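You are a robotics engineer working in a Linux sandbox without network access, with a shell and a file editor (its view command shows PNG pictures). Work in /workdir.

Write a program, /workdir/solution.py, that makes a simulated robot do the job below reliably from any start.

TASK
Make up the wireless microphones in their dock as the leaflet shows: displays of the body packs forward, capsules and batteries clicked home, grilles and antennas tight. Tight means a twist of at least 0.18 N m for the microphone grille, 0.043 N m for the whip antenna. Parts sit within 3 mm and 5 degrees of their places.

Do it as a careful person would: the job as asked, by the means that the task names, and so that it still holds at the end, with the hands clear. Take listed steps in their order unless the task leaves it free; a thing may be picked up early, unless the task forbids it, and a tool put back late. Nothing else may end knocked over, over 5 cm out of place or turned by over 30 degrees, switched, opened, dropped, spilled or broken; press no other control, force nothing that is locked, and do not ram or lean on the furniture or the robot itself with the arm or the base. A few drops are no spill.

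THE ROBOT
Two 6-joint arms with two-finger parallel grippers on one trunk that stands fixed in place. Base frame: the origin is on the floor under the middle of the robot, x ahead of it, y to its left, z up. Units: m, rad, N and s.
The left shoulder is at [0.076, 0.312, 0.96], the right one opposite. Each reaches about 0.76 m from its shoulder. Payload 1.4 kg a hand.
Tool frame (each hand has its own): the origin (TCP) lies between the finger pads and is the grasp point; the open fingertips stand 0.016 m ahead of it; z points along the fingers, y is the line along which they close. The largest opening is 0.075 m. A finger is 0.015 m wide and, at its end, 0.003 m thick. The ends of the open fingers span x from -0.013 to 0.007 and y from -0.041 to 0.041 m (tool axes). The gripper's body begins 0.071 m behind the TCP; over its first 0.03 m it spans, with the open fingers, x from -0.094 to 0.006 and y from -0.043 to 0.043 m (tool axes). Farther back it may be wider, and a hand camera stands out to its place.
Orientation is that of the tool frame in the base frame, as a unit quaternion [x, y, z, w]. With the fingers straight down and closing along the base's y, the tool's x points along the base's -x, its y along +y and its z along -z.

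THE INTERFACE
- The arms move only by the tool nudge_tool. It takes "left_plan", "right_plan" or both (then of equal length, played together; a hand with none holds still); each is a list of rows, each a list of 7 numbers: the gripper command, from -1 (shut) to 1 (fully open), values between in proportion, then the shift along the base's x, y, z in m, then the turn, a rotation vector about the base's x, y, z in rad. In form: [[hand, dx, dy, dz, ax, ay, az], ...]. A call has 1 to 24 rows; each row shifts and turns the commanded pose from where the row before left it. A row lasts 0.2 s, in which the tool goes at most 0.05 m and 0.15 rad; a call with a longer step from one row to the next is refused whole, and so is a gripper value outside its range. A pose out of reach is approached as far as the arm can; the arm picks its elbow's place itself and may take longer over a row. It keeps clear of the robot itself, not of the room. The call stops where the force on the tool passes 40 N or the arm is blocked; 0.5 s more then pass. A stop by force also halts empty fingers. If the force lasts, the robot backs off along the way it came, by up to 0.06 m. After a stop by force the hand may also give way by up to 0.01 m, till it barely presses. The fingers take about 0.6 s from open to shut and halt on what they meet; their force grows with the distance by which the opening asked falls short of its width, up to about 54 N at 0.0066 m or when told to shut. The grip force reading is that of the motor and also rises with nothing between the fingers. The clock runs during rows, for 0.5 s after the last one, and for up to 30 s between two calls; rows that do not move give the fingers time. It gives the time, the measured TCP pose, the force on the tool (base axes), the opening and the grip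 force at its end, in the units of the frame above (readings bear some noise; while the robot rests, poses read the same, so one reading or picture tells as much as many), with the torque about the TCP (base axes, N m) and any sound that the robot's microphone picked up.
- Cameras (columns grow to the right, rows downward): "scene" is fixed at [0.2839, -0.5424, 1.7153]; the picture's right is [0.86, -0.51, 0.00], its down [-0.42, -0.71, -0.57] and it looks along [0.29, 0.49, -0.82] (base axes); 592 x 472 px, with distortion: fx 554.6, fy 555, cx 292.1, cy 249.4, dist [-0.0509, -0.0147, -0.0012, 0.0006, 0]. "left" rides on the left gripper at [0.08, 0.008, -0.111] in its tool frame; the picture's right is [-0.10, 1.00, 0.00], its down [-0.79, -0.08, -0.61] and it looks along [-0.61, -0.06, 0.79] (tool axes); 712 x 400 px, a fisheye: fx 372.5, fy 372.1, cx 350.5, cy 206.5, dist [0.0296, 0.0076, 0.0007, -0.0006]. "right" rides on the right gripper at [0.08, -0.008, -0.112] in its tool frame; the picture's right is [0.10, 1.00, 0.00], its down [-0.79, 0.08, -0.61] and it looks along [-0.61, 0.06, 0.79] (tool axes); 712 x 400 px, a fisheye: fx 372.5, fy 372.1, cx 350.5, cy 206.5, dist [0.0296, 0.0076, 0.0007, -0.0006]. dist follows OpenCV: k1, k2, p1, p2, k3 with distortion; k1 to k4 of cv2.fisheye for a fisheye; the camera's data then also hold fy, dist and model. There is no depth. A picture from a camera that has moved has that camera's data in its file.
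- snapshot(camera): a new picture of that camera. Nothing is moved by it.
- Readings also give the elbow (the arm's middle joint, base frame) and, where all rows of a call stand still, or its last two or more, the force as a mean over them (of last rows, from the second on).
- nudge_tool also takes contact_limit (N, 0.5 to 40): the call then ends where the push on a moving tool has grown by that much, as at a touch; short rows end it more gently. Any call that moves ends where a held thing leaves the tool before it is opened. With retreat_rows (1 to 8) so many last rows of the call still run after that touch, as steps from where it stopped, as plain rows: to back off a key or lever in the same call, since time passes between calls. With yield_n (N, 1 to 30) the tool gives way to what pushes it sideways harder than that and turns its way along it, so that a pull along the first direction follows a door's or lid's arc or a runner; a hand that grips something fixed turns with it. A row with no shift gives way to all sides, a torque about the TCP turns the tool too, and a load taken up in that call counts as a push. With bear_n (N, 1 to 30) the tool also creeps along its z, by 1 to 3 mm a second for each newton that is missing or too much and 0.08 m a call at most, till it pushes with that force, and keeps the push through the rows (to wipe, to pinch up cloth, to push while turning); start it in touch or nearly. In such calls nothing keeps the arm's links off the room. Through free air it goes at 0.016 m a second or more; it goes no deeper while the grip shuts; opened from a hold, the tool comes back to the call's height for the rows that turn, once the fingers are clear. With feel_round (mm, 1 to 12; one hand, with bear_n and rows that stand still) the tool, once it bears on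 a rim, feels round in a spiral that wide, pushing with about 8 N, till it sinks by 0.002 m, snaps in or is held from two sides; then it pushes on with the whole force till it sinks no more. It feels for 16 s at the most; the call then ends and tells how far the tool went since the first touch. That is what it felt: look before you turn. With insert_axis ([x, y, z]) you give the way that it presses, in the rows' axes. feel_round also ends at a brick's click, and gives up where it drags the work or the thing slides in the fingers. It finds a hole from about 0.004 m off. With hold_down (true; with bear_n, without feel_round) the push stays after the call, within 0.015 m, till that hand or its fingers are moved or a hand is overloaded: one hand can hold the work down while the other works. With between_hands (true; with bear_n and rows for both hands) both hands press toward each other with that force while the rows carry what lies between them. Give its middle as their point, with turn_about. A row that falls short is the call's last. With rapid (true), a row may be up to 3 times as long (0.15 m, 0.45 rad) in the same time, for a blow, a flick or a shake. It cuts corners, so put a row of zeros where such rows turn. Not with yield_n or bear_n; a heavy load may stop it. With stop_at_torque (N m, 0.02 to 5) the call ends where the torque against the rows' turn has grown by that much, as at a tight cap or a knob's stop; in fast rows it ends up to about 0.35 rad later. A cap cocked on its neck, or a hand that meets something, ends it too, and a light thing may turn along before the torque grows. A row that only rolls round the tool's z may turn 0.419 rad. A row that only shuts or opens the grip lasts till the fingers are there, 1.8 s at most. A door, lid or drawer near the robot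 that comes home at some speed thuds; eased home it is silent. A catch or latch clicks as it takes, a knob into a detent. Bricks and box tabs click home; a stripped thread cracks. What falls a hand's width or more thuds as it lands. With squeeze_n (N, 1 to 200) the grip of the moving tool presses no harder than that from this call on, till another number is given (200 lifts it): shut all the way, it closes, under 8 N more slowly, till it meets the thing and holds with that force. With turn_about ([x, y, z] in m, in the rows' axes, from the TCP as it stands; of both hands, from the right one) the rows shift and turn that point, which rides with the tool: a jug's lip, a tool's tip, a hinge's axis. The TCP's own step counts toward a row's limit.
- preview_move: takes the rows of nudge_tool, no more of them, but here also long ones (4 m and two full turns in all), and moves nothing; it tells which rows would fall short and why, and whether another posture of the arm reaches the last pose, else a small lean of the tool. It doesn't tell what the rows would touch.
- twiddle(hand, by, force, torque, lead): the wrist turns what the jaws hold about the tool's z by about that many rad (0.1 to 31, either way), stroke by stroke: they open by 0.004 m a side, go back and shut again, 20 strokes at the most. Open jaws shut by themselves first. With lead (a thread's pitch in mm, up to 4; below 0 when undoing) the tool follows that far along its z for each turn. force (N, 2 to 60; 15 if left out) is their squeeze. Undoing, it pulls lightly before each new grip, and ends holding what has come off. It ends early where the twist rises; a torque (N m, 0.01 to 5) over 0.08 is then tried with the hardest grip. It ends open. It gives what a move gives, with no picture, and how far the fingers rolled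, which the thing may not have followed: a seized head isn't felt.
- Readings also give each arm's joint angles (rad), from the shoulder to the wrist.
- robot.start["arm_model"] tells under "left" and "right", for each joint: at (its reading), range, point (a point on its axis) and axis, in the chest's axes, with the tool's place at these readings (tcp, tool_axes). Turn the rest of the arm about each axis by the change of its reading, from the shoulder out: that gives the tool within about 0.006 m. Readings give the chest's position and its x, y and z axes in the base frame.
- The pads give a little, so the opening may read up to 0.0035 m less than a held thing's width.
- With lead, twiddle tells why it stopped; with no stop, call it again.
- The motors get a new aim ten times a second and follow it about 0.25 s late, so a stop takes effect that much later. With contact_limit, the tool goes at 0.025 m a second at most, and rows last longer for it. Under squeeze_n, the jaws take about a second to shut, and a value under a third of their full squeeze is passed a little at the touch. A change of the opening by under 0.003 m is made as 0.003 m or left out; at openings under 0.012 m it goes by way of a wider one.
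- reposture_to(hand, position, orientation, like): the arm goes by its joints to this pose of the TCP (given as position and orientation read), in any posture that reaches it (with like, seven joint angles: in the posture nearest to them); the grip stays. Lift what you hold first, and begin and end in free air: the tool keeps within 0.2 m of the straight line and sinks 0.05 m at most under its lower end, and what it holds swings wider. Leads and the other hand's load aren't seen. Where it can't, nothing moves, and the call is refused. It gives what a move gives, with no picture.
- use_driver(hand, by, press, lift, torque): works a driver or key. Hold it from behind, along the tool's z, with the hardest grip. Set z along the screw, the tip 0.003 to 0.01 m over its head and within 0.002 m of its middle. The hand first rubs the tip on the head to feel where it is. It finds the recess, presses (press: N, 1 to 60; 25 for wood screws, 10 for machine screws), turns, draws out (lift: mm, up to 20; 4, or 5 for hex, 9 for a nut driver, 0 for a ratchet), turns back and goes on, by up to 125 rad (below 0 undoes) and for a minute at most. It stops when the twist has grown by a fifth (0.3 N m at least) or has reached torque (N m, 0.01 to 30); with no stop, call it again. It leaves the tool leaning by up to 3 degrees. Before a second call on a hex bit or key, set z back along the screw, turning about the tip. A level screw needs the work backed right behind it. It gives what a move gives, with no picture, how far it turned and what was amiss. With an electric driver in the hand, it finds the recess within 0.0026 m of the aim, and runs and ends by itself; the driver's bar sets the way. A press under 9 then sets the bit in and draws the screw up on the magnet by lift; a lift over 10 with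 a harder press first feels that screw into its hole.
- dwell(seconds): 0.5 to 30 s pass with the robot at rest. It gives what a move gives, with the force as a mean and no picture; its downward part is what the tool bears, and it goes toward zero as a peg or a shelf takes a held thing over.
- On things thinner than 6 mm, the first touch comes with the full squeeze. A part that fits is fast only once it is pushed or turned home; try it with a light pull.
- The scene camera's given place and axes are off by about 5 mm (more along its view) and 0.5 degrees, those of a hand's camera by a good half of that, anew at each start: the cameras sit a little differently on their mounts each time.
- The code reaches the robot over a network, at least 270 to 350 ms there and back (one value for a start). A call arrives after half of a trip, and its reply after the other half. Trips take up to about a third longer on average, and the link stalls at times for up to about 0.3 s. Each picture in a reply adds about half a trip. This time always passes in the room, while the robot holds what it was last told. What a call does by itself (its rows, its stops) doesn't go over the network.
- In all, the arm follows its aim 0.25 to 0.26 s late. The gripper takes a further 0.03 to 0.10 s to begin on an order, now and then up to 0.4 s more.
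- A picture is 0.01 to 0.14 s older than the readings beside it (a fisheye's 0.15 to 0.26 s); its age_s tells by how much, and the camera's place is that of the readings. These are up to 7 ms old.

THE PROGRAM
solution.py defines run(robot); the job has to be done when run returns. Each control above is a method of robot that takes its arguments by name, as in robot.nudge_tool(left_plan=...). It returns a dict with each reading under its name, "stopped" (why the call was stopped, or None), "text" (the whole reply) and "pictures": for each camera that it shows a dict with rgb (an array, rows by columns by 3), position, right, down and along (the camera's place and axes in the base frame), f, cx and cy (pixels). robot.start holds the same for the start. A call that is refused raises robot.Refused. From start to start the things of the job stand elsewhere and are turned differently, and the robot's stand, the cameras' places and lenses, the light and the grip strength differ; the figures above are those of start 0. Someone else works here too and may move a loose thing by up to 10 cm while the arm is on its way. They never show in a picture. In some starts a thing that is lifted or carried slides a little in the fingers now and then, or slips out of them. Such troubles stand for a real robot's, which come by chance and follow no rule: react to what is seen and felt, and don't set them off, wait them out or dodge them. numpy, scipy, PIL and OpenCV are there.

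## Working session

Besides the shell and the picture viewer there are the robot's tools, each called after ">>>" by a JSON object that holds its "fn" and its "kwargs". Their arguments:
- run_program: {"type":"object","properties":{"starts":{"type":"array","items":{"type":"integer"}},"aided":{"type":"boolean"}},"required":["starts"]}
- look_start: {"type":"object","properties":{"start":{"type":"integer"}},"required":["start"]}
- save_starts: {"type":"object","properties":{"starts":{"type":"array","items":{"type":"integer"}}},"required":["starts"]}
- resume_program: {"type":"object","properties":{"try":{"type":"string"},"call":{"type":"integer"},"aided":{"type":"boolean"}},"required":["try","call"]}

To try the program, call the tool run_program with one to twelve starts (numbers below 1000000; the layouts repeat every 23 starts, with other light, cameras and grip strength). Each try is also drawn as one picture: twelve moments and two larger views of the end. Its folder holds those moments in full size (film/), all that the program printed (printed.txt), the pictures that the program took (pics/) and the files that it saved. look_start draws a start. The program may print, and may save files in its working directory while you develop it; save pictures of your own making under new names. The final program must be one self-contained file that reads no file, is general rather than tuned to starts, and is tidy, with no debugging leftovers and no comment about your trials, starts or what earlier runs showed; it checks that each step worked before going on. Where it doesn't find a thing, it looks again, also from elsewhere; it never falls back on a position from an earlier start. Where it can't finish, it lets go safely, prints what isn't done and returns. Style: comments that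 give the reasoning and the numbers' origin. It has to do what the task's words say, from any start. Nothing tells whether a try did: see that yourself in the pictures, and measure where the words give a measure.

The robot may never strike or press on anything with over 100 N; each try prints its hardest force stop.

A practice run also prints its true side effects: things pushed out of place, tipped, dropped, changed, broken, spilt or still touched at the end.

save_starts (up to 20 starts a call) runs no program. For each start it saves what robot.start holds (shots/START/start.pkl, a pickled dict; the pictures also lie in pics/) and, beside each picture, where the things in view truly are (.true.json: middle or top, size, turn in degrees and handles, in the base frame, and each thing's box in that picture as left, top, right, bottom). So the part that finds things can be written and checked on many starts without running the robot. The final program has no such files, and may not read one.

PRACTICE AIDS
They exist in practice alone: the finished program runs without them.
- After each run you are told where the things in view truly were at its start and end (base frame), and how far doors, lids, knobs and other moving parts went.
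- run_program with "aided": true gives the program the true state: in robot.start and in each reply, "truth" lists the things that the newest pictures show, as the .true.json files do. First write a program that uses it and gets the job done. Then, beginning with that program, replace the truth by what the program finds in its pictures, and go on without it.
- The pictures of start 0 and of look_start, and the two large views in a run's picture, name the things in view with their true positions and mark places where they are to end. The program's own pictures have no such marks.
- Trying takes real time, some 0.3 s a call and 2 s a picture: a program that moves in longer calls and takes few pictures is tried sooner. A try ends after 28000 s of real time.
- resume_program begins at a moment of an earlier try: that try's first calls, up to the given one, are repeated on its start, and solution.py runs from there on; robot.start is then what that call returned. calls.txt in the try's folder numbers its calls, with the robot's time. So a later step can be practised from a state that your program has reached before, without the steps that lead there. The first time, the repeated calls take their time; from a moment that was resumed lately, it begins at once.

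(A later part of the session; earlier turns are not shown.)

```bash
cd /workdir; export OPENBLAS_NUM_THREADS=1 PYTHONPATH=$PYTHONPATH:dev; cat dev/tr.sh; sh dev/tr.sh 060 | cut -c1-170; cat dev/t72.py; du -sh runs
```

```text
#!/bin/sh
# troubles of a run
for d in /workdir/runs/$1*; do echo "${d##*start}: $(grep -v '^   \|^  legs\|^==\|^CHECK\|^  drag [a-z ]* [0-9]* 0' $d/dbg.txt | cut -c1-100 | sed 's/is not where it was thought to be/NW/' | uniq -c | sed 's/^ *1 //; s/^ *//' | tr '\n' ';')"; done
188: CH1 handle: the handle NW;CH2 grille: the grille NW;drag left tilt 20 roll -3 [30. 37. 24.] [-96.6  25.9   0. ] dock(563 292 765 y9 t0);
196: CH1 handle: the fingers did not get round the handle;CH2 grille: the right arm was stopped: stopped in row 17 (right hand): the held thing left the tool;;CH2 grille:
197: CH1 handle: the handle NW;CH1 handle: the left arm was stopped: it fell short;the left arm would come too near the robot itself;CH2 handle: the left arm was stopped:
198: CH2 capsule: the capsule is gone from its place;drag left tilt 31 roll 6 [71.  6. 24.] [-96.6  25.9   0. ] dock(560 18 765 y62 t0);CH4 beige pack: the right arm did 
199: CH2 handle: the handle NW;2 CH2 capsule: the capsule NW;
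200: 
201: CH4 battery: the battery NW;
202: CH1 grille: the right arm was stopped: stopped in row 6 (right hand): the held thing left the tool; ;the grille slipped out of the right hand;CH1 grille: the grille 
203: CH2 grille: the CH2 grille did not come tight;
204: drag right tilt 50 roll 101 [19.   1.2 71.6] [-69.3  40.    0. ] batter(736 -276 749 y46 t90);
205: 
206: 
# firm grille strokes: readings and true relative turn
import re,glob,sys,numpy as np
for f in sorted(sum((glob.glob(f'runs/{r}*/dbg.txt') for r in sys.argv[1:]),[])):
    rows=[];out=[]
    for l in list(open(f))+['== ']:
        m=re.match(r'   stroke sq (\d+) .*twist (\S+) end (\S+) give.*miss \[(.*?)\] grille\(\S+ \S+ (\d+) y(\S+) .*handle\(\S+ \S+ \d+ y(\S+) ',l)
        if m: rows.append((int(m[1]),float(m[2]),float(m[3]),int(m[5]),int(m[6])-int(m[7]),np.hypot(*map(float,m[4].split()[:2]))))
        elif l.startswith('== ') and rows:
            fr=np.clip(np.mean([r[1:3] for r in rows if r[0]<99][-2:]),.04,.1)
            s=['%d,%d:%d%s'%(100*(b[1]-fr),100*(b[2]-fr),(a[4]-b[4]+90)%360-90,'!'*int(b[5]>9)) for a,b in zip(rows,rows[1:]) if b[0]>99]
            early=max([max(b[1:3])-fr for b in [r for r in rows if r[0]>99][:-3]] or [0])
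            out.append('(%d) '%(100*early)+' '.join(s[-3:])); rows=[]
    print(f[14:17],' | '.join(out[:2]))
5.4G	runs
```

View /workdir/runs/060_start203/film.png

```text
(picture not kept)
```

```bash
cd /workdir && export OPENBLAS_NUM_THREADS=1 PYTHONPATH=$PYTHONPATH:dev; sh dev/prune.sh runs/060_start{188,199,200,201,204,205,206} 2>/dev/null; for s in 188 199 200 201 204 205 206; do sh dev/prune.sh runs/060_start$s; done; rm -rf runs/060_*/pics; du -sh runs; python3 dev/t72.py 060; sh dev/tr.sh 060 | grep "^19[678]\|^202"; grep -h "result.*red ring" runs/060_start203/dbg.txt
```

```text
2.1G	runs
188 (3) 2,89:75 76,9:5 78,9:2 | (0) 0,0:98 -3,40:96 88,50:15
196 (9) 1,4:100 72,35:41 46,55:7! | (5) 6,1:95 9,-1:95 14,73:77
197 (5) 0,-3:101 41,69:56 89,-7:4! | (20) -7,13:18 86,-4:10 94,43:1!
198 (2) 1,7:100 0,40:99 79,86:23 | (4) 0,9:77 81,78:45 12,30:0
199 (8) 35,4:60 78,8:15 38,58:1 | (7) 0,4:98 4,43:98 100,33:17
200 (2) 0,17:97 62,66:24 0,62:16! | (10) 65,-1:26 83,18:5 83,42:1
201 (13) 47,16:3 51,12:1 52,11:0 | (10) 5,8:94 -6,35:27 25,29:0
202 (6) 5,7:100 50,56:46 18,61:1 | (4) 2,34:82 11,47:1 14,54:1
203 (13) 15,35:33 5,30:1 25,29:1 | (71) 5,19:6 -2,23:1 20,32:1
204 (11) 39,18:17 54,10:5 60,10:0 | (3) 9,6:95 34,30:22 32,20:4
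205 (10) 5,9:100 10,32:72 45,54:4 | (9) 10,5:100 45,50:57 13,56:2
206 (3) 21,35:63 21,40:2 89,65:14 | (1) 3,4:99 79,97:44 27,42:4!
196: CH1 handle: the fingers did not get round the handle;CH2 grille: the right arm was stopped: stopped in row 17 (right hand): the held thing left the tool;;CH2 grille: the right arm was stopped: stopped in row 21 (right hand): the held thing left the tool;;
197: CH1 handle: the handle NW;CH1 handle: the left arm was stopped: it fell short;the left arm would come too near the robot itself;CH2 handle: the left arm was stopped: it fell short;the left arm would come too near the robot itself;CH4 battery: the battery NW;
198: CH2 capsule: the capsule is gone from its place;drag left tilt 31 roll 6 [71.  6. 24.] [-96.6  25.9   0. ] dock(560 18 765 y62 t0);CH4 beige pack: the right arm did not get where it was sent;
202: CH1 grille: the right arm was stopped: stopped in row 6 (right hand): the held thing left the tool; ;the grille slipped out of the right hand;CH1 grille: the grille lies otherwise than planned for;CH1 grille: a pose is out of reach of the left arm;
   result [0.  0.2 0. ] true red ring c=[0.654, 0.149, 0.893] z=[0.887, 0.899] yaw -109.0 tilt 0; est-true [ 0.6  2.5 -0.7]
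```

```bash
cd /workdir && cat src/h_fitting.py | grep -v "# DEV$"
```

```text
# ----------------------------------------------------------------------------
# Fitting parts: setting them in, pressing them home, screwing them tight
# ----------------------------------------------------------------------------
HOVER = 6 * MM
# Where to aim, try by try, when a part lands on the rim of its seat: twice at the middle, then round it.
HOPS = [(0, 0)] * 2 + [(radius * MM * np.cos(a), radius * MM * np.sin(a))
                       for radius, first in ((1.1, 0), (2.0, 30)) for a in (first + np.array([0, 120, 240, 60, 180, 300])) * DEG]


class Fitter(Hands):
    def landing(self, arm, mouth):
        """Turns of turntable, shoulder and elbow that bring the held thing's foot to a point, and how far off
        it would land, sideways and outward, if the shoulder turned alone."""
        foot = arm.load.T[:3, 3]
        J = arm.jacobian_at(foot)[:, :3]
        turns = np.linalg.solve(J, mouth - foot)
        across = J - np.outer(J[:, 1], J[2] / J[2, 1])
        return turns, (np.linalg.norm(across, axis=0) * np.abs(turns))[[0, 2]]

    def line_up(self, arm, mouth, within):
        """Trim single joints till the shoulder alone would set the held thing's foot on a point.

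        Each joint that moves adds its own stick and slip, so the last millimetres are left to just one.
        """
        for _ in range(10):
            turns, miss = self.landing(arm, mouth)
            if miss.max() < within:
                return True
            foot = arm.load.T[:3, 3]
            rise, change = arm.jacobian_at(foot)[2], np.zeros(6)
            change[[0, 2]] = turns[[0, 2]] * (miss > within)
            height = foot[2] - mouth[2] + rise @ change
            if not 3 * MM < height < 10 * MM:
                change[1] = (HOVER - height) / rise[1]
            arm.trim(change)
        return False

    def watch(self, arm, eyes, seat):
        """Look at the held thing and its seat with each of these arms' cameras."""
        shares = []
        for eye in eyes:
            self.sees(eye, arm.load)
            # The seat's own edges may be faint from there; all that moves with it can vouch for it.
            for group in ([seat.base], [thing for thing in self.world.things if thing.root is seat.base.root]):
                length, share = np.array([self.seen.get(thing, (0, 0)) for thing in group]).T
                shares += [np.average(share, weights=length)] if length.sum() > 8 else []
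        if max(shares, default=1) < 0.45:
            seat.base.grain = seat.base.root.grain = np.inf
            raise Trouble('the %s is not where it was thought to be' % seat.base.name)

    def hover(self, arm, eyes, seat, spin, hop):
        """Line the held thing up over its seat, till new pictures ask for no more than a trifle.

        Gives whether it is free of the seat: a thread may catch unawares, and the light part below then rises with it.
        """
        thing, fit, askew = arm.load, seat.fit, True
        for _ in range(4):
            if askew:
                arm.go(self.tool_for(arm, seat.at(fit.entry + HOVER) @ spin), 0.3, 2 * MM, thing.local[:3, 3])
            self.watch(arm, eyes, seat)
            if seat.holds(thing):
                return False
            mouth = place(seat.at(fit.entry - MM), (*hop, 0))
            was = self.landing(arm, mouth)[1].max()
            askew = np.abs(gap(thing.T, seat.at(0) @ spin)[3:]).max() > 1.5 * DEG or was > 10 * MM
            if not askew and self.line_up(arm, mouth, fit.aim) and was < 4 * fit.aim:
                break
        return True

    def set_back(self, arm, seat):
        """Lower the held thing till the part that has risen with it sits in this seat again."""
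        T = arm.T
        self.creep(arm, lambda height: shift(0, 0, height) @ T, -max(seat.miss(seat.part)[1], 0), 1)
        self.relax(arm)
        seat.take_to_be(0, 2)

    def lowest_stop(self, arm, seat, spin):
        """How far the hand can follow the thing into its seat and still back off, the way that it lies in the fingers now."""
        tools = self.tool_for(arm, seat.at(seat.fit.stops) @ spin)
        there, *after = ((joint_room(q) > 0) & (self.world.room(arm, q, arm.width, low=True) > -MM)
                         for q in arm.joints(tools @ shift(0, 0, -BACK_OFF * np.array([[0], [0.5], [1]]))))
        if not there.any():
            raise Trouble('the %s has turned in the hand' % arm.load.name)
        return seat.fit.stops[np.argmax(there * (1 + sum(after)))]

    def insert(self, arm, seat, spin):
        """Set the held thing into its seat, so far that it can be let go."""
        thing, fit = arm.load, seat.fit

        def tool(height):
            return self.tool_for(arm, seat.at(height) @ spin)

        self.carry_to(arm, seat.at(fit.entry + 0.02) @ spin)
        mouth = place(seat.at(fit.entry), [(0, 0, 0), (0, 0, 0.008)])
        eyes = self.call_witness(arm, mouth, tool(fit.entry), tool(self.lowest_stop(arm, seat, spin)))
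        self.watch(arm, eyes, seat)
        for hop in HOPS:
            self.lowest_stop(arm, seat, spin)
            if not self.hover(arm, eyes, seat, spin, hop):
                if not seat.base.loose:
                    self.set_back(arm, seat.below)
                return
            bottom = self.lowest_stop(arm, seat, spin)
            for _ in range(3):
                turns = self.landing(arm, seat.at(fit.entry - 0.005)[:3, 3])[0]
                arm.trim(np.eye(6)[1] * turns[1])
                if seat.miss(thing)[1] < fit.entry - 0.003:
                    break
            # A part that slips off under a push sends the hand diving, so only one in a deep seat gets pushed.
            if bottom < seat.miss(thing)[1] < fit.entry - 2.5 * MM:
                self.creep(arm, tool, bottom, 3 * fit.deep)
            if seat.miss(thing)[1] < fit.release:
                self.relax(arm)
                thing.shake(1)
                seat.base.jolt(1)
                self.watch(arm, eyes, seat)
                if seat.holds(thing):
                    return
            if seat.miss(thing)[1] < fit.entry - 0.01 and not self.creep(arm, tool, fit.entry, 3):
                raise Trouble('the %s is stuck' % seat.name)
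            self.withdraw(arm, shift(0, 0, fit.entry + HOVER - seat.miss(thing)[1]) @ arm.T)
            arm.allow_for_strain()
            seat.base.shake(1)
            seat.base.loosen(spread_of((0, 0, 3 * (seat.shape is ANTENNA)), 0))
            self.check_load(arm)
        raise Trouble('the %s did not go in' % seat.name)

    def leave_in(self, arm, seat, spin, height):
        """Let go of a part that comes to rest in its seat at about that height; it may also stick or slide on."""
        thing = arm.load
        thing.seat, thing.slide = seat, spread_of((0, 0, max(seat.miss(thing)[1] / MM, 4) / 2), 0)
        thing.rest_on(seat.base, seat.home @ shift(0, 0, height) @ spin, seat.fit.play, seat.home[:3, 3])
        thing.loosen(0.3 * thing.slide)
        seat.base.jolt(0.7)
        self.let_go(arm, seat.fit.station['gap'])
        self.confirm(arm, thing)

    def press(self, arm, tool, point, travel):
        """Bear straight down with a point of the tool from the pose `tool`, ever harder, till a click is heard.

        That is due after about this `travel`, and the links give by up to a millimetre more for each newton.
        """
        top = place(tool, point)

        def height():
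            return place(arm.T, point)[2]

        def bear(forces, z):
            T = shift(0, 0, z - top[2]) @ tool
            arm.follow([arm.joints(T)] * len(forces), speed=0.25, free=False, rest=2,
                       push=[(-force * UP, place(T, point)) for force in forces])

        force, most = 0.0, min(28, hardest_push(arm.side, arm.q, point))
        for _ in range(30):
            was = height()
            bear([force], was - 4 * MM)
            slid = np.linalg.norm((place(arm.T, point) - top)[:2]) > 9 * MM or top[2] - height() > travel + (12 + force) * MM
            stalled = was - height() < 1.5 * MM
            if self.clicked(arm) or slid or (stalled and force == most):
                break
            force = min(force + 2 * stalled, most)
        bear(np.linspace(force, 0, 4)[1:], height() + 0.3 * MM * force)
        arm.allow_for_strain()
        return self.clicked(arm)

    def clicked(self, arm):
        return 'snap' in arm.heard or 'click' in arm.heard

    def press_with_fingertips(self, seat):
        world, thing = self.world, seat.part
        station = Station(world, thing, seat.at(0), seat.miss(thing)[1] + 0.02, 0, PRESSES[thing.shape], pushing=True).check()
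        if station.cost.min() == NO:
            raise Trouble('no hand can press the %s' % seat.name)
        a, v, g = np.unravel_index(station.cost.argmin(), station.cost.shape)
        arm, above = world.arms[a], inverse(station.T) @ station.poses[v] @ station.grasps.T[g]
        self.park(arm.partner)
        arm.shut(10)

        def tool(lift):
            # When the catch gives, the tips slip back toward the arm, so they start beyond the middle.
            T = seat.at(seat.miss(thing)[1] + lift) @ above
            return shift(2.5 * MM * unit(T[:3, 2] * [1, 1, 0])) @ T

        self.travel(arm, arm.joints(tool(0.015) @ shift(0, 0, -0.03)))
        self.expect(arm, thing)
        top = place(thing.T, [(0, 0, thing.shape.size[2])])
        for eye in self.call_witness(arm, top, tool(0.003), tool(-seat.miss(thing)[1]))[:-1]:
            world.look(eye)
        arm.go(tool(0.003), within=1.5 * MM, point=FINGER_EDGE)
        for eye in world.arms:
            world.look(eye)
        arm.go(tool(0.002), within=1 * MM, point=FINGER_EDGE)
        arm.heard = ''
        clicked = self.press(arm, tool(-PRESS_HOVER), FINGER_EDGE, seat.miss(thing)[1])
        sunk = place(inverse(seat.at(thing.shape.size[2])) @ arm.T, FINGER_EDGE)[2]
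        seat.take_to_be(0 if clicked else max(sunk, 0), 2)
        seat.presses += 1
        thing.jolt(1)
        arm.go(shift(0, 0, 0.012) @ arm.T)
        self.back_off(arm)
        arm.allow_for_strain()
        arm.open_to(0.05)
        self.confirm(arm, thing)
        return clicked


class Strokes:
    """A hand that stands round an upright part and turns it clockwise, a swing at a time. It may lean on it `along` a direction."""
    LEAN, GIVE = 4 * DEG, 18 * MM  # how far a microphone gives way in its socket, and the hand at most

    def __init__(self, hands, thing, along):
        self.middle, self.give = thing.middle, np.r_[self.GIVE * along, self.LEAN * np.cross(UP, along)]
        margin = 0.03 * (1 + hands.failures % 4)  # so that a swing that has failed is not chosen again
        swings = [widest_swing(hands.world, arm, thing, self.leant(1), margin) for arm in hands.world.arms]
        a = np.argmin([swing[0] for swing in swings])
        if swings[a][0] == NO:
            raise Trouble('no hand can turn the %s' % thing.name)
        arm, (_, g, self.low, self.high, self.door) = hands.world.arms[a], swings[a]
        self.hands, self.arm, self.thing, self.heading = hands, arm, thing, self.door
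        self.grasp, self.width = TURNING[thing.shape].T[g], TURNING[thing.shape].width[g]
        hands.park(arm.partner)
        hands.approach(arm, thing, rot_z(self.door) @ self.grasp, self.width, SWING_GAP)
        # A look from each end of the swing teaches the estimate this arm's errors there.
        for end in (self.low, self.high):
            self.axis = thing.T
            self.swing_to(end)
            hands.expect(arm, thing)
        self.axis, self.give[:3] = thing.T, 0.008 * along
        self.middle = place(self.axis, (0, 0, self.grasp[2, 3]))
        # The friction of shoulder and elbow swamps the twist, except where the swing hardly moves them.
        headings = np.linspace(self.low, max(self.low, self.high - 35 * DEG), 14)
        q = arm.joints(self.axis @ rot_z(headings + np.array([[-DEG], [DEG]])) @ self.grasp)
        self.gauge = headings[np.abs(q[1] - q[0])[:, 1:3].sum(1).argmin()]

    def leant(self, share):
        """How the part has given way under this share of the force on it."""
        return shift(self.middle) @ small_move(share * self.give) @ shift(-self.middle)

    def swing_to(self, heading, share=0, **options):
        headings = np.linspace(self.heading, heading, int(abs(heading - self.heading) / (6 * DEG)) + 2)[1:]
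        self.heading = heading
        self.arm.follow(self.arm.joints(self.leant(share) @ self.axis @ rot_z(headings) @ self.grasp), **options)

    def bear(self, force, shares):
        """Take up these shares of a force in turn, going along with the part as it gives way."""
        T = self.axis @ rot_z(self.heading) @ self.grasp
        self.arm.follow([self.arm.joints(self.leant(share) @ T) for share in shares], free=False,
                        push=[(share * force, place(self.leant(share), self.middle)) for share in shares])

    def lean_on(self, force):
        """Take up a force and read off how far the hand goes along. Gives the options for swinging under it."""
        self.bear(force, (0.3, 0.6, 1))
        aside = self.give[:3] + (self.arm.T - self.arm.tool(self.arm.goal))[:3, 3] * [1, 1, 0]
        self.give[:3] = unit(aside) * min(np.linalg.norm(aside), self.GIVE)
        return {'share': 1, 'push': (force, self.middle + self.give[:3])}

    def twist(self):
        """The torque that the arm reads about the part's axis."""
        arm = self.arm
        return (arm.torque + np.cross(arm.T[:3, 3] - place(arm.T @ inverse(self.grasp), (0, 0, self.grasp[2, 3])), arm.force))[2]

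    def stroke(self, squeeze, gauged=True, force=None):
        """Gives the twists read on the way and at its end. The squeeze limits them: the pads slip first.

        With a `force`, the hand leans on the part meanwhile.
        """
        arm, twists = self.arm, []
        self.swing_to(self.high)
        self.hands.grip(arm, self.thing, self.width, squeeze)
        leaning_on = {} if force is None else self.lean_on(force)
        for heading in [self.gauge] * gauged + [self.low]:
            if self.heading > heading:
                self.swing_to(heading, speed=0.8, free=False, rest=1 + gauged, **leaning_on)
                twists.append(self.twist())
        if leaning_on:
            self.bear(force, (0.6, 0.3, 0))
        arm.open_to(self.width + SWING_GAP)
        self.thing.seat.turned += self.high - self.low
        return np.array(twists)

    def leave(self):
        self.swing_to(self.door)
        self.hands.back_off(self.arm)
```

```bash
cd /workdir && export OPENBLAS_NUM_THREADS=1 PYTHONPATH=$PYTHONPATH:dev; cat runs/060_*/dbg.txt | grep -o "heard.*" | cut -c1-60 | sed 's/[0-9]\+/N/g' | sort | uniq -c; cat > dev/t82.py <<'E'
import re,glob,sys,numpy as np
for f in sorted(sum((glob.glob(f'runs/{r}*/dbg.txt') for r in sys.argv[1:]),[])):
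    rows=[];out=[]
    for l in list(open(f))+['== ']:
        m=re.match(r'   stroke sq (\d+) .*twist (\S+) end (\S+) give.*miss \[(.*?)\] antenn\(\S+ \S+ (\d+) y(\S+) ',l)
        if m: rows.append((int(m[1]),float(m[2]),float(m[3]),int(m[5]),int(m[6])))
        elif l.startswith('== ') and rows:
            fr=np.clip(np.mean([r[1:3] for r in rows if r[0]<20][-2:]),.04,.1)
            s=['%d,%d:%d'%(100*(b[1]-fr),100*(b[2]-fr),(a[4]-b[4]+90)%360-90) for a,b in zip(rows,rows[1:]) if b[0]>20]
            out.append(' '.join(s[-4:])); rows=[]
    print(f[14:17],' | '.join(out[:3]))
E
python3 dev/t82.py 060; grep -n -B12 -A3 "fell short" runs/060_start197/dbg.txt | cut -c1-330 | head -60
```

```text
     48 heard: snap
      1 heard: thud | stopped in row N (right hand): the held thing 
188 0,1:95 27,28:13 29,24:0 | 5,19:61 19,11:-1
196 -4,-2:85 5,11:46 24,11:-1 | 1,25:80 3,7:0 6,21:0 6,18:0
197 5,6:66 15,31:1 14,20:0 | -3,12:64 18,8:0
198 5,6:64 25,20:0 23,12:0 | 7,15:59 34,17:0
199 0,26:62 19,21:0 | 0,19:55 14,18:1
200 0,3:84 7,16:50 29,20:0 | 6,-1:94 22,13:34 22,10:1
201 4,29:61 24,31:1 | 3,33:63 29,23:0
202 7,23:68 25,30:0 | 4,13:62 19,11:1
203 8,23:55 8,30:-2 | 0,10:59 12,22:1
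204 0,0:80 31,25:22 20,10:-1 | 1,-6:84 6,12:44 26,22:-1
205 0,16:68 14,11:0 | 2,18:64 15,15:0
206 3,15:65 15,17:0 | 3,25:62 6,9:0 9,13:-1
53-   look 34 [129] left 0.1s  
54-   hop [0. 0.] lined up [ 0.2 -0.9  1.9 15.6 11.7  9.5] handle(626 -141 871 y-129 t2)
55-   set in [-2.  -0.9 -3.2 18.6 16.3 10.7] handle(624 -141 866 y-129 t2)
56-   creep 0.0 to go 27.8 [-1.1 -1.5 -0.1 -2.  -9.6  3.5] handle(623 -141 862 y-130 t1)
57-   creep -0.1 to go 19.2 [-0.6 -1.2 -0.   0.9 -2.  -2.4] handle(624 -140 852 y-130 t1)
58-   creep -0.1 to go 11.1 [-1.  -0.9  0.   1.2 -0.8 -2.8] handle(624 -140 844 y-130 t1)
59-   creep -0.1 to go 1.5 [-1.3 -1.4  0.   2.1  1.8 -2.8] handle(624 -140 835 y-130 t1)
60-   look 35 [139] right 0.5s  
61-   look 36 [140] left 0.2s  
62-   seen [-1.6 -1.3  2.1  3.6  1.6  3.3] handle(624 -140 835 y-130 t1) dock(607 -19 765 y102 t0)
63-   weight handle [2.1]
64-   [141] left hand out of reach, approached as far as the arm can: row 1 (row 1: the arm can't take that pose from this posture; short by 0.0 m and 0.087 rad)
65:CH1 handle: the left arm was stopped: it fell short
66-   [144] preview: left hand would fall short: row 11 (row 11: joint 4 at its end (1 is at the shoulder); short by 0.032 m and 0.07 rad; another posture of the arm reaches the last pose)
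67-the left arm would come too near the robot itself
68-   look 37 [150] scene 0.1s  
--
82-   look 46 [178] left 0.2s  
83-   hop [0. 0.] lined up [ 1.2 -0.7  4.6 -3.3 -6.6  5. ] handle(609 -66 874 y84 t1)
84-   set in [-1.3  0.9 -7.8  3.1  6.6  6.4] handle(607 -65 862 y84 t1)
85-   creep 0.0 to go 17.9 [-0.7 -0.3  0.   1.8  2.7 -1.9] handle(607 -66 851 y83 t1)
86-   creep 0.1 to go 10.4 [0.2 0.2 0.  0.5 3.2 2. ] handle(608 -66 844 y83 t1)
87-   creep 0.1 to go 1.7 [0.3 0.4 0.  0.5 3.4 2.2] handle(608 -66 835 y83 t1)
88-   creep 0.1 to go -0.2 [ 0.7 -0.1 -0.  -4.3 -1.3  2.3] handle(608 -66 834 y83 t1)
89-   look 47 [189] right 0.2s  
90-   look 48 [190] left 0.2s  
91-   seen [ 1.9  1.2  1.   4.  -6.6 -1. ] handle(608 -66 834 y83 t1) dock(607 -19 765 y102 t0)
92-   weight handle [2.1]
93-   [191] left hand out of reach, approached as far as the arm can: row 1 (row 1: the arm can't take that pose from this posture; short by 0.0 m and 0.07 rad)
94:CH2 handle: the left arm was stopped: it fell short
95-   [194] preview: left hand would fall short: row 4 (row 4: joint 4 at its end (1 is at the shoulder); short by 0.021 m and 0.052 rad; another posture of the arm reaches the last pose)
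96-the left arm would come too near the robot itself
97-   look 49 [200] scene 0.3s  
```

```bash
cd /workdir && export OPENBLAS_NUM_THREADS=1 PYTHONPATH=$PYTHONPATH:dev; cat dev/t24.py | head -20; python3 dev/t24.py 060_start197 132 147 | cut -c1-260; sed -n 1,28p src/d_arm.py; sed -n 68,72p runs/060_start197/dbg.txt | cut -c1-200
```

```text
# python3 dev/t24.py RUN first last : calls with pose, force, and the aim's lead
from offline import *
G=load(); globals().update(G); import builtins; print=builtins.print
np.set_printoptions(precision=0,suppress=True,linewidth=200)
def q_of(r,side):
    a,m=r[side+'_joint angles'],1 if side=='left' else -1
    return np.array([-m*a[0],a[1],a[3],a[4],m*(a[5]-np.pi/2),-m*a[6]])
def T_of(r,side): return pose(Rotation.from_quat(r[side+'_orientation']).as_matrix(),r[side+'_position'])
if __name__=='__main__':
  d=sorted(glob.glob(f'runs/{sys.argv[1]}*'))[-1]; start,log=read_log(d); a,b=map(int,sys.argv[2:4]); aim={s:T_of(start,s) for s in BASE}
  for n,name,kw,r,look in log:
    if n>b: break
    if name=='preview_move': continue
    if name!='nudge_tool':
        if n>=a: print(n,'look',look,kw['camera'])
        continue
    side='left' if 'left_plan' in kw else 'right'; rows=np.array(kw[side+'_plan'])
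    for row in rows: aim[side]=moved(aim[side],row[1:])
    T=T_of(r,side)
    if r['stopped']: aim[side]=T
132 l 2 g-1.00 w32.8 p [ 634. -136.  865.] q [-63. 119.  99. -34.  -7.   1.] lead [ -4.  -5.  -8. -38.   1.   2.] F [ 1.  1. -0.]   
133 l 2 g-1.00 w32.8 p [ 632. -137.  860.] q [-64. 119. 100. -35.  -7.   1.] lead [ -1.   6. -17. -31.  -3.   3.] F [-2.  1. -0.]   
134 l 3 g-1.00 w32.8 p [ 634. -134.  854.] q [-63. 120. 103. -43.  -8.   1.] lead [  5.   5. -19. -38. -15.   0.] F [-5.  3.  0.]   
135 l 1 g-1.00 w32.8 p [ 634. -133.  846.] q [-63. 122. 102. -43.  -9.   1.] lead [  6.  -1. -22. -43.  -5.   2.] F [-6.  4. -0.]   
136 l 1 g-1.00 w32.8 p [ 634. -133.  838.] q [-63. 124. 102. -44.  -9.   1.] lead [  5.   1. -25. -45.  -4.   2.] F [-5.  3. -0.]   
137 l 1 g-1.00 w32.8 p [ 634. -133.  828.] q [-63. 126. 101. -45.  -9.   1.] lead [  6.  -2. -22. -47.  -5.   3.] F [-6.  4.  1.]   
138 l 1 g-1.00 w32.8 p [ 634. -133.  828.] q [-63. 126. 101. -45.  -9.   1.] lead [  4.  -1. -23. -47.  -6.   3.] F [-3.  3. -0.]   
139 look 35 right
140 look 36 left
141 l 1 g0.13 w42.6 p [ 633. -133.  827.] q [-63. 126. 101. -45.  -9.   1.] lead [  5.  -1. -22. -55.  -7.   3.] F [ 0. -1.  1.]   SHORT
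143 l 24 g0.13 w42.6 p [ 614.  269. 1024.] q [ -4.  46. 133.  43.  -5.  -0.] lead [   4.  -60.  119. -140.    5.   -1.] F [ 1.  1. -2.]   
146 r 22 g1.00 w75.0 p [ 232. -478. 1056.] q [-80. -20. 169. 130.  -0.  -0.] lead [  1. -10.  -4.   1.  -4.  10.] F [ 0.  1. -2.]   


# ----------------------------------------------------------------------------
# An arm: where it truly is, and how to bring it to a true pose
# ----------------------------------------------------------------------------
WIDEST = 0.075
STIFFNESS = np.array([80.0, 80.0, 80.0, 10.0, 10.0, 10.0])  # N m / rad
HAND_MASS_AT = np.array([-0.04, 0.0, -0.11])
PLAY = spread_of(0.5, 0.1)  # what the arm's error model leaves unexplained
# Postures of the left arm; the right one's are their mirror images. At home it is out of the scene
# camera's sight and above the leaflet; from the overviews its camera covers its half of the table.
HOME = np.array([0.8, -0.2, 1.7, 1.3, 0.0, 0.0])
OVERVIEWS = np.array([[-0.6, 0.2, 1.6, 1.2, 0.8, 1.6], [-0.4, -0.2, 1.8, 1.2, 0.2, 1.8],
                      [-0.7, 0.0, 1.55, 1.3, 0.0, 0.0], [0.3, 0.4, 1.1, 1.3, 0.4, 1.8]])
MIRROR = {'left': np.ones(6), 'right': np.array([-1, 1, 1, 1, -1, -1])}


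class Trouble(Exception):
    """A step didn't go as planned; look again and start it anew."""


class NoWay(Trouble):
    """No plan was found. Only a new look could change that."""


def levers(side, q, at=HAND_MASS_AT):
    """The torque on each joint per newton that bears down at a point of the tool."""
    shoulder, elbow, pitch, wrist, tool = arm_frames(side, q)
   look 37 [150] scene 0.1s  
== CH1 handle  t=234
   look 38 [153] right 1.1s poor:grille 15/0.44 
   result [0.2 0.4 0.2] true handle c=[0.624, -0.139, 0.834] z=[0.752, 0.915] yaw -130.0 tilt 0; est-true [ 4.7 -1.5 -0.6]
CHECKPOINT 153
```

```bash
cd /workdir && for s in 197 203; do sh dev/prune.sh runs/060_start$s; done; sed -n 1,40p src/a_geometry.py; grep -n "DEV" src/*.py | grep -v "^\S*\s*print(" | cut -c1-170; echo; grep -n "print(" src/*.py | grep -v "# DEV$" | cut -c1-150
```

```text
from collections import namedtuple
from contextlib import contextmanager
from functools import cache, cached_property, partial
from itertools import islice, product

import cv2
import numpy as np
from scipy.spatial import ConvexHull
from scipy.spatial.distance import cdist
from scipy.spatial.transform import Rotation

# ----------------------------------------------------------------------------
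# Poses: 4 x 4 matrices, or stacks of them
# ----------------------------------------------------------------------------
MM = 0.001
DEG = np.pi / 180
UP = np.array([0.0, 0.0, 1.0])


def shift(*xyz):
    p = np.asarray(xyz[0], float) if len(xyz) == 1 else np.stack(np.broadcast_arrays(*xyz), -1)
    T = np.zeros(p.shape[:-1] + (4, 4)) + np.eye(4)
    T[..., :3, 3] = p
    return T


def turn(axis, angle):
    angle = np.asarray(angle, float)
    i, j = (axis + 1) % 3, (axis + 2) % 3
    T = np.zeros(angle.shape + (4, 4)) + np.eye(4)
    T[..., i, i] = T[..., j, j] = np.cos(angle)
    T[..., j, i] = np.sin(angle)
    T[..., i, j] = -np.sin(angle)
    return T


def rot_x(angle):
    return turn(0, angle)


src/c_vision.py:208:        if credible < 99: CHI.append(miss @ np.linalg.solve(doubt, miss))  # DEV
src/e_sight.py:170:        if len(trials) > 1: print('   align', np.array([t[0] for t in trials]) * 100, estimate.x[arm.play] * 1e3)  # DEV
src/h_making_way.py:143:            holds and print('  drag', thing.name, len(holds), length, np.array([plan[0] for plan in plans]))  # DEV
src/i_job.py:196:                checkpoint(self.world.robot, self)  # DEV
src/i_job.py:200:                isinstance(trouble, Trouble) or print('CRASH', __import__('traceback').format_exc())  # DEV

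src/g_skills.py:119:                    print(trouble)
src/i_job.py:180:                print(trouble)
src/i_job.py:199:                print('%s: %s' % (seat.name, trouble))
src/i_job.py:218:                print(trouble)
src/i_job.py:232:                print('not done:', seat.name)
```

```bash
cd /workdir && cat > dev/head.py <<'E'
"""Make up two wireless microphones and two body packs in their dock, in the leaflet's order:
handles, channel rings, capsules, grilles, body packs, antennas, batteries.

The arms are soft and lie some millimetres and degrees from their readings, while the seats leave less than a
millimetre of play. So one estimate holds the poses of all things together with the errors of the arms and cameras,
and each picture refines it: colours find a thing, and the edges of its known shape fix its pose. Grasps and ways are
planned on that estimate. Each step is checked by what is seen, felt or heard. One that fails raises Trouble and is
begun anew from a fresh look, which also takes care of things that have slipped or been moved.
"""
E
cat > dev/tail.py <<'E'


def run(robot):
    Job(robot).work()
E
cat > dev/final.sh <<'E'
#!/bin/sh
cd /workdir; cat dev/head.py src/[a-y]_*.py dev/tail.py | grep -v '# DEV$' > solution.py; python3 -m py_compile solution.py && python3 dev/lint.py solution.py; wc -l solution.py
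E
chmod +x dev/final.sh; dev/final.sh; python3 -m pyflakes solution.py 2>&1 | head; awk '{ if (length($0) > 130) c++ ; if (length($0) > m) m=length($0)} END {print c, m}' solution.py; sed -n 40,164p src/a_geometry.py; sed -n 1,194p src/b_shapes.py
```

```text
unused wrap
3376 solution.py
python3.13: No module named pyflakes
25 144

def rot_y(angle):
    return turn(1, angle)


def rot_z(angle):
    return turn(2, angle)


def pose(R, p):
    T = shift(p)
    T[..., :3, :3] = R
    return T


def inverse(T):
    R = np.swapaxes(T[..., :3, :3], -1, -2)
    return pose(R, -(R @ T[..., :3, 3:])[..., 0])


def place(T, points):
    return np.asarray(points, float) @ np.swapaxes(T[..., :3, :3], -1, -2) + (
        T[..., None, :3, 3] if T.ndim > 2 else T[:3, 3])


def unit(v):
    v = np.asarray(v, float)
    return v / (np.linalg.norm(v, axis=-1, keepdims=True) + 1e-12)


def small_move(d):
    """The pose of a shift d[:3] and a rotation vector d[3:]."""
    return pose(Rotation.from_rotvec(d[3:]).as_matrix(), d[:3])


def gap(A, B):
    """Shift and rotation vector, in base axes, that lead from pose B to pose A."""
    return np.r_[A[:3, 3] - B[:3, 3], Rotation.from_matrix(A[:3, :3] @ B[:3, :3].T).as_rotvec()]


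def moved(T, d):
    """T after a shift and a turn about its own origin, both in base axes."""
    return pose(Rotation.from_rotvec(d[3:]).as_matrix() @ T[:3, :3], T[:3, 3] + d[:3])


def wrap(angle):
    return (angle + np.pi) % (2 * np.pi) - np.pi


def inside(outline, xy, margin=0.0):
    """Whether points lie that far within the convex hull of an outline's points."""
    sides = ConvexHull(outline).equations
    return np.all([xy @ side[:2] + side[2] < -margin for side in sides], 0)


def in_batches(function, size, *arrays):
    """Apply a function to a few rows of the arrays at a time, which takes far less memory."""
    return np.concatenate([function(*(a[k:k + size] for a in arrays)) for k in range(0, len(arrays[0]), size)] or [[]])


def angle_between(a, b):
    return np.arccos(np.clip(np.sum(unit(a) * unit(b), -1), -1, 1))


# ----------------------------------------------------------------------------
# The arm. The numbers are those of robot.start["arm_model"]: a turntable,
# three parallel joints (shoulder, elbow, pitch), a sideways joint and a roll.
# ----------------------------------------------------------------------------
BASE = {'left': np.array([0.06, 0.3, 0.96]), 'right': np.array([0.06, -0.3, 0.96])}
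SHOULDER_OUT, UPPER_ARM, FOREARM, WRIST_LINK = 0.02, 0.264, 0.2522, 0.0738
ELBOW_BEND = 0.2402
TCP_FROM_WRIST = np.array([0.044, 0.0, 0.1665])
JOINT_LOW = np.array([-2.5, -1.536, ELBOW_BEND, -1.536, -1.536, -2.059])
JOINT_HIGH = np.array([2.5, 2.059, 3.054, 1.536, 1.536, 2.059])
DOWN = np.diag([-1.0, 1.0, -1.0, 1.0])


def joints_for(side, T):
    """Joint angles for tool poses. Out of reach, the elbow reads below its range."""
    R = T[..., :3, :3]
    w = T[..., :3, 3] - R @ TCP_FROM_WRIST - BASE[side]
    heading = np.arctan2(w[..., 1], w[..., 0])
    R = rot_z(-heading)[..., :3, :3] @ R
    sideways = np.arcsin(np.clip(R[..., 1, 2], -1, 1))
    pitch = np.arctan2(R[..., 0, 2], R[..., 2, 2]) % (2 * np.pi)
    roll = np.arctan2(R[..., 1, 0], R[..., 1, 1])
    r = np.hypot(w[..., 0], w[..., 1]) - SHOULDER_OUT - WRIST_LINK * np.sin(pitch)
    z = w[..., 2] - WRIST_LINK * np.cos(pitch)
    cos = (r * r + z * z - UPPER_ARM ** 2 - FOREARM ** 2) / (2 * UPPER_ARM * FOREARM)
    bend = np.arccos(np.clip(cos, -1, 1))
    shoulder = np.arctan2(r, z) - np.arctan2(FOREARM * np.sin(bend), UPPER_ARM + FOREARM * np.cos(bend))
    elbow = bend + ELBOW_BEND - np.maximum(cos - 1, 0)
    return np.stack([heading, shoulder, elbow, pitch - shoulder - elbow, sideways, roll], -1)


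def arm_frames(side, q):
    """Frames at the shoulder, elbow, pitch joint, wrist centre and TCP."""
    q = np.moveaxis(np.asarray(q, float), -1, 0)
    shoulder = shift(BASE[side]) @ rot_z(q[0]) @ shift(SHOULDER_OUT, 0, 0) @ rot_y(q[1])
    elbow = shoulder @ shift(0, 0, UPPER_ARM) @ rot_y(q[2] - ELBOW_BEND)
    pitch = elbow @ shift(0, 0, FOREARM) @ rot_y(q[3] + ELBOW_BEND)
    wrist = pitch @ shift(0, 0, WRIST_LINK) @ rot_x(-q[4])
    return shoulder, elbow, pitch, wrist, wrist @ rot_z(q[5]) @ shift(TCP_FROM_WRIST)


def tool_at(side, q):
    return arm_frames(side, q)[-1]


def jacobian(side, q):
    """Shift and turn of the tool, in base axes, for each joint."""
    shoulder, elbow, pitch, wrist, tool = arm_frames(side, q)
    axes = np.array([UP, shoulder[:3, 1], elbow[:3, 1], pitch[:3, 1], -wrist[:3, 0], wrist[:3, 2]])
    points = np.array([BASE[side]] + [f[:3, 3] for f in (shoulder, elbow, pitch, wrist, wrist)])
    return np.vstack([np.cross(axes, tool[:3, 3] - points).T, axes.T])


def joint_room(q):
    """How far the nearest joint is from the end of its range."""
    return np.minimum(q - JOINT_LOW, JOINT_HIGH - q).min(-1)


def leaning(heading, tilt):
    """The tool with level jaws, tilted from straight down toward that heading."""
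    return rot_z(heading) @ rot_y(-np.asarray(tilt)) @ DOWN


# ----------------------------------------------------------------------------
# Shapes: convex solids, given in mm, that serve both to predict what a camera
# sees and to keep the hands clear of things
# ----------------------------------------------------------------------------
class Solid:
    """A convex solid. `trust` weighs its edges in a fit; a `flat` one is only a print on another.

    Only on large pale things do the `creases` between two faces show well enough to be used. The colour of
    a `vague` one can't be relied on: bright metal mirrors the table, and holes and thin rods show what is behind.
    """

    def __init__(self, corners, colour, rounding=(0, 0), trust=1.0, flat=False, creases=False, tapered=False, vague=False):
        corners = np.asarray(corners, float) * MM
        hull = ConvexHull(corners)
        face, planes = np.full(len(hull.equations), -1), []
        for i, plane in enumerate(hull.equations):
            if face[i] < 0:
                face[(hull.equations[:, :3] @ plane[:3] > 1 - 1e-7) & (face < 0)] = len(planes)
                planes.append(plane)
        planes = np.array(planes)
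        self.normals, self.offsets = planes[:, :3], -planes[:, 3]
        edges = np.array([(*np.delete(hull.simplices[i], k), face[i], face[j])
                          for i in range(len(face)) for k, j in enumerate(hull.neighbors[i])
                          if face[i] < face[j]])
        self.ends, self.faces = corners[edges[:, :2]], edges[:, 2:]
        self.sharp = np.prod(self.normals[self.faces], 1).sum(1) < 0.5
        self.corners, self.triangles = corners, corners[hull.simplices]
        self.centre = (corners.max(0) + corners.min(0)) / 2
        self.half = corners.max(0) - self.centre
        self.radius = np.linalg.norm(corners - self.centre, axis=1).max()
        self.rounding, self.tapered, self.vague = np.array(rounding) * MM, tapered, vague
        self.colour, self.trust, self.flat, self.creases = np.array(colour, float), trust, flat, creases

    def hits(self, origin, rays):
        """Which rays meet the solid, how far off, and on which face."""
        to_centre = self.centre - origin
        along = rays @ to_centre
        near = np.nonzero((to_centre @ to_centre - along ** 2 < self.radius ** 2) & (along > -self.radius))[0]
        slope = rays[near] @ self.normals.T
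        slope[np.abs(slope) < 1e-12] = 1e-12
        reach = (self.offsets - self.normals @ origin) / slope
        entry = np.where(slope < 0, reach, -np.inf)
        face = entry.argmax(1)
        first = entry[np.arange(len(near)), face]
        met = (first > 0) & (first < np.where(slope > 0, reach, np.inf).min(1))
        return near[met], first[met], face[met]

    def outline(self, eye):
        a, b = (self.normals @ eye > self.offsets)[self.faces].T
        return self.ends[(a != b) | (a & b & self.sharp & self.creases)]

    def distance(self, points):
        """Signed distance to the solid's bounding box, rounded in plan and all over; if `tapered`, to its faces too."""
        in_plan, all_over = self.rounding
        d = np.abs(points - self.centre) - self.half + all_over
        x, y = d[..., 0] + in_plan, d[..., 1] + in_plan
        r = np.hypot(np.maximum(x, 0), np.maximum(y, 0)) + np.minimum(np.maximum(x, y), 0) - in_plan
        z = d[..., 2]
        boxed = np.hypot(np.maximum(r, 0), np.maximum(z, 0)) + np.minimum(np.maximum(r, z), 0) - all_over
        return np.maximum(boxed, (points @ self.normals.T - self.offsets).max(-1)) if self.tapered else boxed


def loop(half_x, half_y, corner, z, at=(0, 0), steps=6):
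    a = (np.arange(4 * steps) + 0.5) * np.pi / (2 * steps)
    r = corner / np.sqrt(np.cos(np.pi / (4 * steps)))  # the polygon straddles the true arc
    return np.c_[at[0] + np.sign(np.cos(a)) * (half_x - corner) + r * np.cos(a),
                 at[1] + np.sign(np.sin(a)) * (half_y - corner) + r * np.sin(a), np.full(4 * steps, z)]


def lathe(profile, colour, at=(0, 0), **options):
    options.setdefault('rounding', (max(r for r, _ in profile), 0))
    return Solid(np.vstack([loop(r, r, r, z, at) for r, z in profile]), colour, **options)


def tube(radius, z0, z1, colour, **options):
    return lathe([(radius, z0), (radius, z1)], colour, **options)


def block(half_x, half_y, corner, z0, z1, colour, **options):
    corners = [loop(half_x, half_y, corner, z, steps=3) for z in (z0, z1)]
    return Solid(np.vstack(corners), colour, (corner, 0), **options)


def brick(xs, ys, zs, colour, **options):
    return Solid([(x, y, z) for x in xs for y in ys for z in zs], colour, **options)


def spot(radius, z, colour, **options):
    return tube(radius, z - 0.05, z + 0.05, colour, flat=True, **options)


def patch(xs, ys, z, colour, **options):
    return brick(xs, ys, (z - 0.05, z + 0.05), colour, flat=True, **options)


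def skin(solids, spacing):
    """Points spread over the solids; `spacing` gives their distance at each place."""
    rng = np.random.default_rng(0)
    triangles = np.vstack([s.triangles for s in solids if not s.flat])
    area = np.linalg.norm(np.cross(triangles[:, 1] - triangles[:, 0], triangles[:, 2] - triangles[:, 0]), axis=1)
    picked = triangles[rng.choice(len(area), 3000, p=area / area.sum())]
    edges = np.vstack([s.ends[s.sharp] for s in solids if not s.flat])
    along = np.linspace(0.1, 0.9, 9)[:, None, None]
    pool = np.vstack([triangles.reshape(-1, 3), (edges[:, 0] * along + edges[:, 1] * (1 - along)).reshape(-1, 3),
                      np.einsum('nk,nkd->nd', rng.dirichlet(np.ones(3), len(picked)), picked)])
    points = []
    while len(pool):
        points.append(pool[0])
        pool = pool[np.linalg.norm(pool - pool[0], axis=1) > spacing(pool[0])]
    return np.array(points)


class Shape:
    """A `mottled` shape shows many other colours besides those of its solids."""

    def __init__(self, name, solids, mottled=False):
        self.name, self.solids, self.mottled = name, solids, mottled
        low = np.min([s.centre - s.half for s in solids], 0)
        high = np.max([s.centre + s.half for s in solids], 0)
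        self.centre, self.size = (low + high) / 2, high - low
        self.radius = max(np.linalg.norm(s.centre - self.centre) + s.radius for s in solids)
        self.skin = skin(solids, lambda p: max(6 * MM, self.radius / 8))

    def distance(self, points):
        return np.min([s.distance(points) for s in self.solids if not s.flat], 0)


# Sizes and colours are measured from close pictures of the parts. Each part's frame has its origin in
# the middle of its foot and z up its length, as it stands when assembled.
TABLE_Z = 0.742
TABLE_COLOUR = np.array([130.0, 165.0, 139.0])
GOLD, HOLE, BLACK = (165, 140, 58), (42, 43, 45), (38, 39, 36)
SOCKETS, POCKETS, DOCK_TOP = ((-122, 8), (-46, 8)), ((30, 8), (112, 8)), 46

# The label strip lies along the dock's -y side; its coloured squares tell the channels apart. The lit
# walls of the holes blur their rims, so these count for little.
DOCK = Shape('dock', [block(161.8, 49.6, 10, 0, DOCK_TOP, (166, 171, 175), creases=True),
                      patch((-152, 152), (-45.3, -21.5), DOCK_TOP, (75, 75, 77))]
             + [spot(16, DOCK_TOP, HOLE, at=at, trust=0.2) for at in SOCKETS]
             + [patch((x - 33.5, x + 33.5), (y - 12.5, y + 16.4), DOCK_TOP, HOLE, trust=0.2) for x, y in POCKETS]
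             + [patch((x + 9.2, x + 21.5), (-40.5, -26.3), DOCK_TOP + 0.1, colour)
                for x, colour in ((-122, (195, 72, 67)), (-46, (70, 118, 195)), (112, (212, 197, 169)))])
HOLDER = Shape('holder', [block(84.3, 28.2, 4, 0, 15.7, (208, 208, 203), creases=True)], mottled=True)
HANDLE = Shape('handle', [lathe([(14.3, 0), (14.9, 0.6), (17.1, 135)], (70, 73, 73)),
                          lathe([(12.5, 135), (12.5, 154), (11, 156)], (155, 160, 155)), tube(4.6, 156, 163, GOLD)])
RED_RING = Shape('red ring', [tube(17.7, 0, 11.8, (205, 75, 62)), spot(13.5, 11.8, (90, 80, 62), trust=0.5, vague=True)])
BLUE_RING = Shape('blue ring', [tube(17.7, 0, 11.8, (68, 118, 200)), spot(13.5, 11.8, (58, 85, 95), trust=0.5, vague=True)])
RINGS = (RED_RING, BLUE_RING)
CAPSULE = Shape('capsule', [lathe([(9.6, 0), (10.3, 0.7), (10.3, 7.8)], (50, 53, 49)),
                            lathe([(10.2, 7.8), (10.2, 24.3), (8.9, 26)], GOLD), spot(8.4, 26, (125, 130, 110), trust=0.5, vague=True)])
GRILLE = Shape('grille', [lathe([(17.5, 13), (20.6, 17), (23, 23), (23.6, 31), (23.1, 39), (21, 46), (15.3, 52), (4, 56)],
                                (62, 65, 69), rounding=(7, 16)), tube(17.3, 0, 13, (82, 102, 87), trust=0.3, vague=True)])
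BALL = np.array([0, 0, 32]) * MM  # the middle of its ball, round which a bright band runs
ANTENNA = Shape('antenna', [lathe([(6.55, 8), (6.55, 35), (2.7, 44)], BLACK, tapered=True),
                            tube(2, 44, 84, BLACK, vague=True), tube(2.8, 84, 90, BLACK, vague=True),
                            tube(6.4, 0, 8, (140, 155, 148), trust=0.4, vague=True)])
BATTERY = Shape('battery', [block(18.1, 7.1, 2, 0, 48.4, (215, 215, 211)), block(18.1, 7.1, 2, 48.4, 61.6, (230, 108, 70))])


def body_pack(name, colour, rim):
    """The display is on the -y face and the belt clip on the +y face. The display's black `rim` shows only on a pale pack."""
    body = [loop(32 - bevel, 12 - bevel, 4.2 - bevel, z, steps=3) for bevel, z in ((0.6, 0), (0, 0.6), (0, 80.8), (1.2, 82))]
    return Shape(name, [Solid(np.vstack(body), colour, (4.2, 0)), tube(2.8, 82, 88.4, GOLD, at=(22, 0)),
                        patch((-27.5, 9.5), (-7.2, 7.2), 82, np.multiply(colour, 0.4)),
                        brick((-21.3 - rim, 21.3 + rim), (-12.1, -12), (57.4 - rim, 74.4 + rim), (122, 138, 108), flat=True),
                        brick((-11.1, 11.1), (12, 15.5), (2, 69), (110, 132, 116), trust=0.5, vague=True)])


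PACKS = BLACK_PACK, BEIGE_PACK = body_pack('black pack', (50, 56, 52), 0), body_pack('beige pack', (192, 174, 128), 1.5)

# The gripper, in the tool frame. A finger's y counts from its pad.
HAND_COLOUR = (38, 38, 38)


def finger(sign):
    def section(z, back, inner, outer):
        return [(x, sign * y, z) for x in (6.5, back) for y in (inner, outer)]
    tip, kink = section(16.5, -3.5, 0, 2.5), section(-8, -22.5, 1, 8)
    root = section(-49, -54, 4.4, 25) + section(-60, -62, 4.8, 25)
    slide = brick((-94, 5), (0, sign * 25), (-72, -60), HAND_COLOUR, trust=0)
    return Shape('finger', [Solid(tip + kink, HAND_COLOUR), Solid(kink + root, HAND_COLOUR, trust=0), slide])


FINGERS = [finger(-1), finger(1)]
PAD = (0, 0, 5 * MM)  # the middle between the pads
PALM = Shape('palm', [brick((-94, 6), (-45, 45), (-101, -60), HAND_COLOUR, trust=0)])
FINGER_SKINS = [skin(f.solids, lambda p: 4 * MM + 0.14 * np.linalg.norm(p)) for f in FINGERS]
PALM_SKIN = skin(PALM.solids, lambda p: 18 * MM)


def lying(height_mm, rise=0.0, spin=0.0):
    """A part on its side with its top along x and its axis so high at its foot."""
```

```bash
cd /workdir && export OPENBLAS_NUM_THREADS=1 PYTHONPATH=$PYTHONPATH:dev; grep -ln "wrap(" dev/*.py | head; python3 - <<'E'
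from ed import *
edit('src/a_geometry.py',("""def wrap(angle):
    return (angle + np.pi) % (2 * np.pi) - np.pi


""",""))
edit('src/c_vision.py',("rays[:, 2] * 1.0 <","rays[:, 2] <"))
open('dev/dbg.py','a').write("def wrap(angle): return (angle + np.pi) % (2 * np.pi) - np.pi\n")
E
dev/final.sh; sed -n 80,88p src/c_vision.py; grep -n -i "\btrial\|earlier\|practice\|\brun\b\|truth\|debug\|start [0-9]\|open(" solution.py | cut -c1-160; awk 'length($0) > 130 {print FNR": "length($0)}' solution.py | tr '\n' ' '; python3 - <<'E'
import ast,re
src=open('/workdir/solution.py').read(); t=ast.parse(src)
# unused locals and attributes
for f in ast.walk(t):
    if isinstance(f,ast.FunctionDef):
        st={x.id for x in ast.walk(f) if isinstance(x,ast.Name) and isinstance(x.ctx,ast.Store)}|{a.arg for a in f.args.args}
        ld={x.id for x in ast.walk(f) if isinstance(x,ast.Name) and isinstance(x.ctx,ast.Load)}
        u=st-ld-{'_','self'}
        if u: print('unused local',f.name,u)
sa={x.attr for x in ast.walk(t) if isinstance(x,ast.Attribute) and isinstance(x.ctx,ast.Store)}; la={x.attr for x in ast.walk(t) if isinstance(x,ast.Attribute) and isinstance(x.ctx,ast.Load)}
print('unused attrs',sa-la)
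E
```

```text
dev/feas2.py
dev/fnd.py
dev/solution_047.py
dev/x7.py
3372 solution.py

def render(eye, rays, bodies):
    """Depth, colour and owner along these rays for a list of (shape, pose). An unknown colour is nan."""
    depth, owner = np.full(len(rays), np.inf), np.full(len(rays), -1)
    on_table = rays[:, 2] < TABLE_Z - eye[2]
    colour = np.where(on_table[:, None], TABLE_COLOUR, np.nan)
    for index, (shape, T) in enumerate(bodies):
        R = T[:3, :3]
        to_centre = R @ shape.centre + T[:3, 3] - eye
1451:        estimate, arm, trials = self.estimate, camera.parent, []
1461:            trials.append((np.average(share, weights=length) - 0.08 * bool(doubt), seen, estimate.x, estimate.cov))
1462:            if trials[-1][0] > 0.6:
1464:        _, seen, estimate.x, estimate.cov = max(trials, key=lambda trial: trial[0])
1629:        shape, screens, trials = thing.shape, self.screens(canvas.view, [thing]), []
1634:            trials.append((odds * agreed * canvas.rate(shape, T[None]).evidence[0], odds, T, parent, agreed))
1644:        _, odds, T, parent, _ = max(trials, key=lambda trial: trial[0])
1650:        for _, _, T, parent, agreed in sorted(trials, key=lambda trial: -trial[0]):
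2919:# The walls beside and behind the dock's pockets: their middles (x, y), the way that they run, and their thickness.
3243:        """Run a part down its thread lightly, then turn it hard till the twist that it needs has been read three times.
3344:        earlier = self.seats[:self.seats.index(seat)]
3345:        return all(other.done for other in earlier if other is seat.below or (seat.shape is GRILLE and other.below is seat.below))
3371:def run(robot):
321: 136 807: 144 943: 133 1460: 132 1583: 135 1614: 136 1639: 134 1665: 132 1666: 133 1691: 134 1777: 132 1975: 133 2048: 141 2065: 132 2090: 131 2137: 135 2210: 140 2334: 134 2337: 138 2590: 135 2832: 132 3005: 131 3054: 132 3185: 131 3228: 136 unused attrs set()
```

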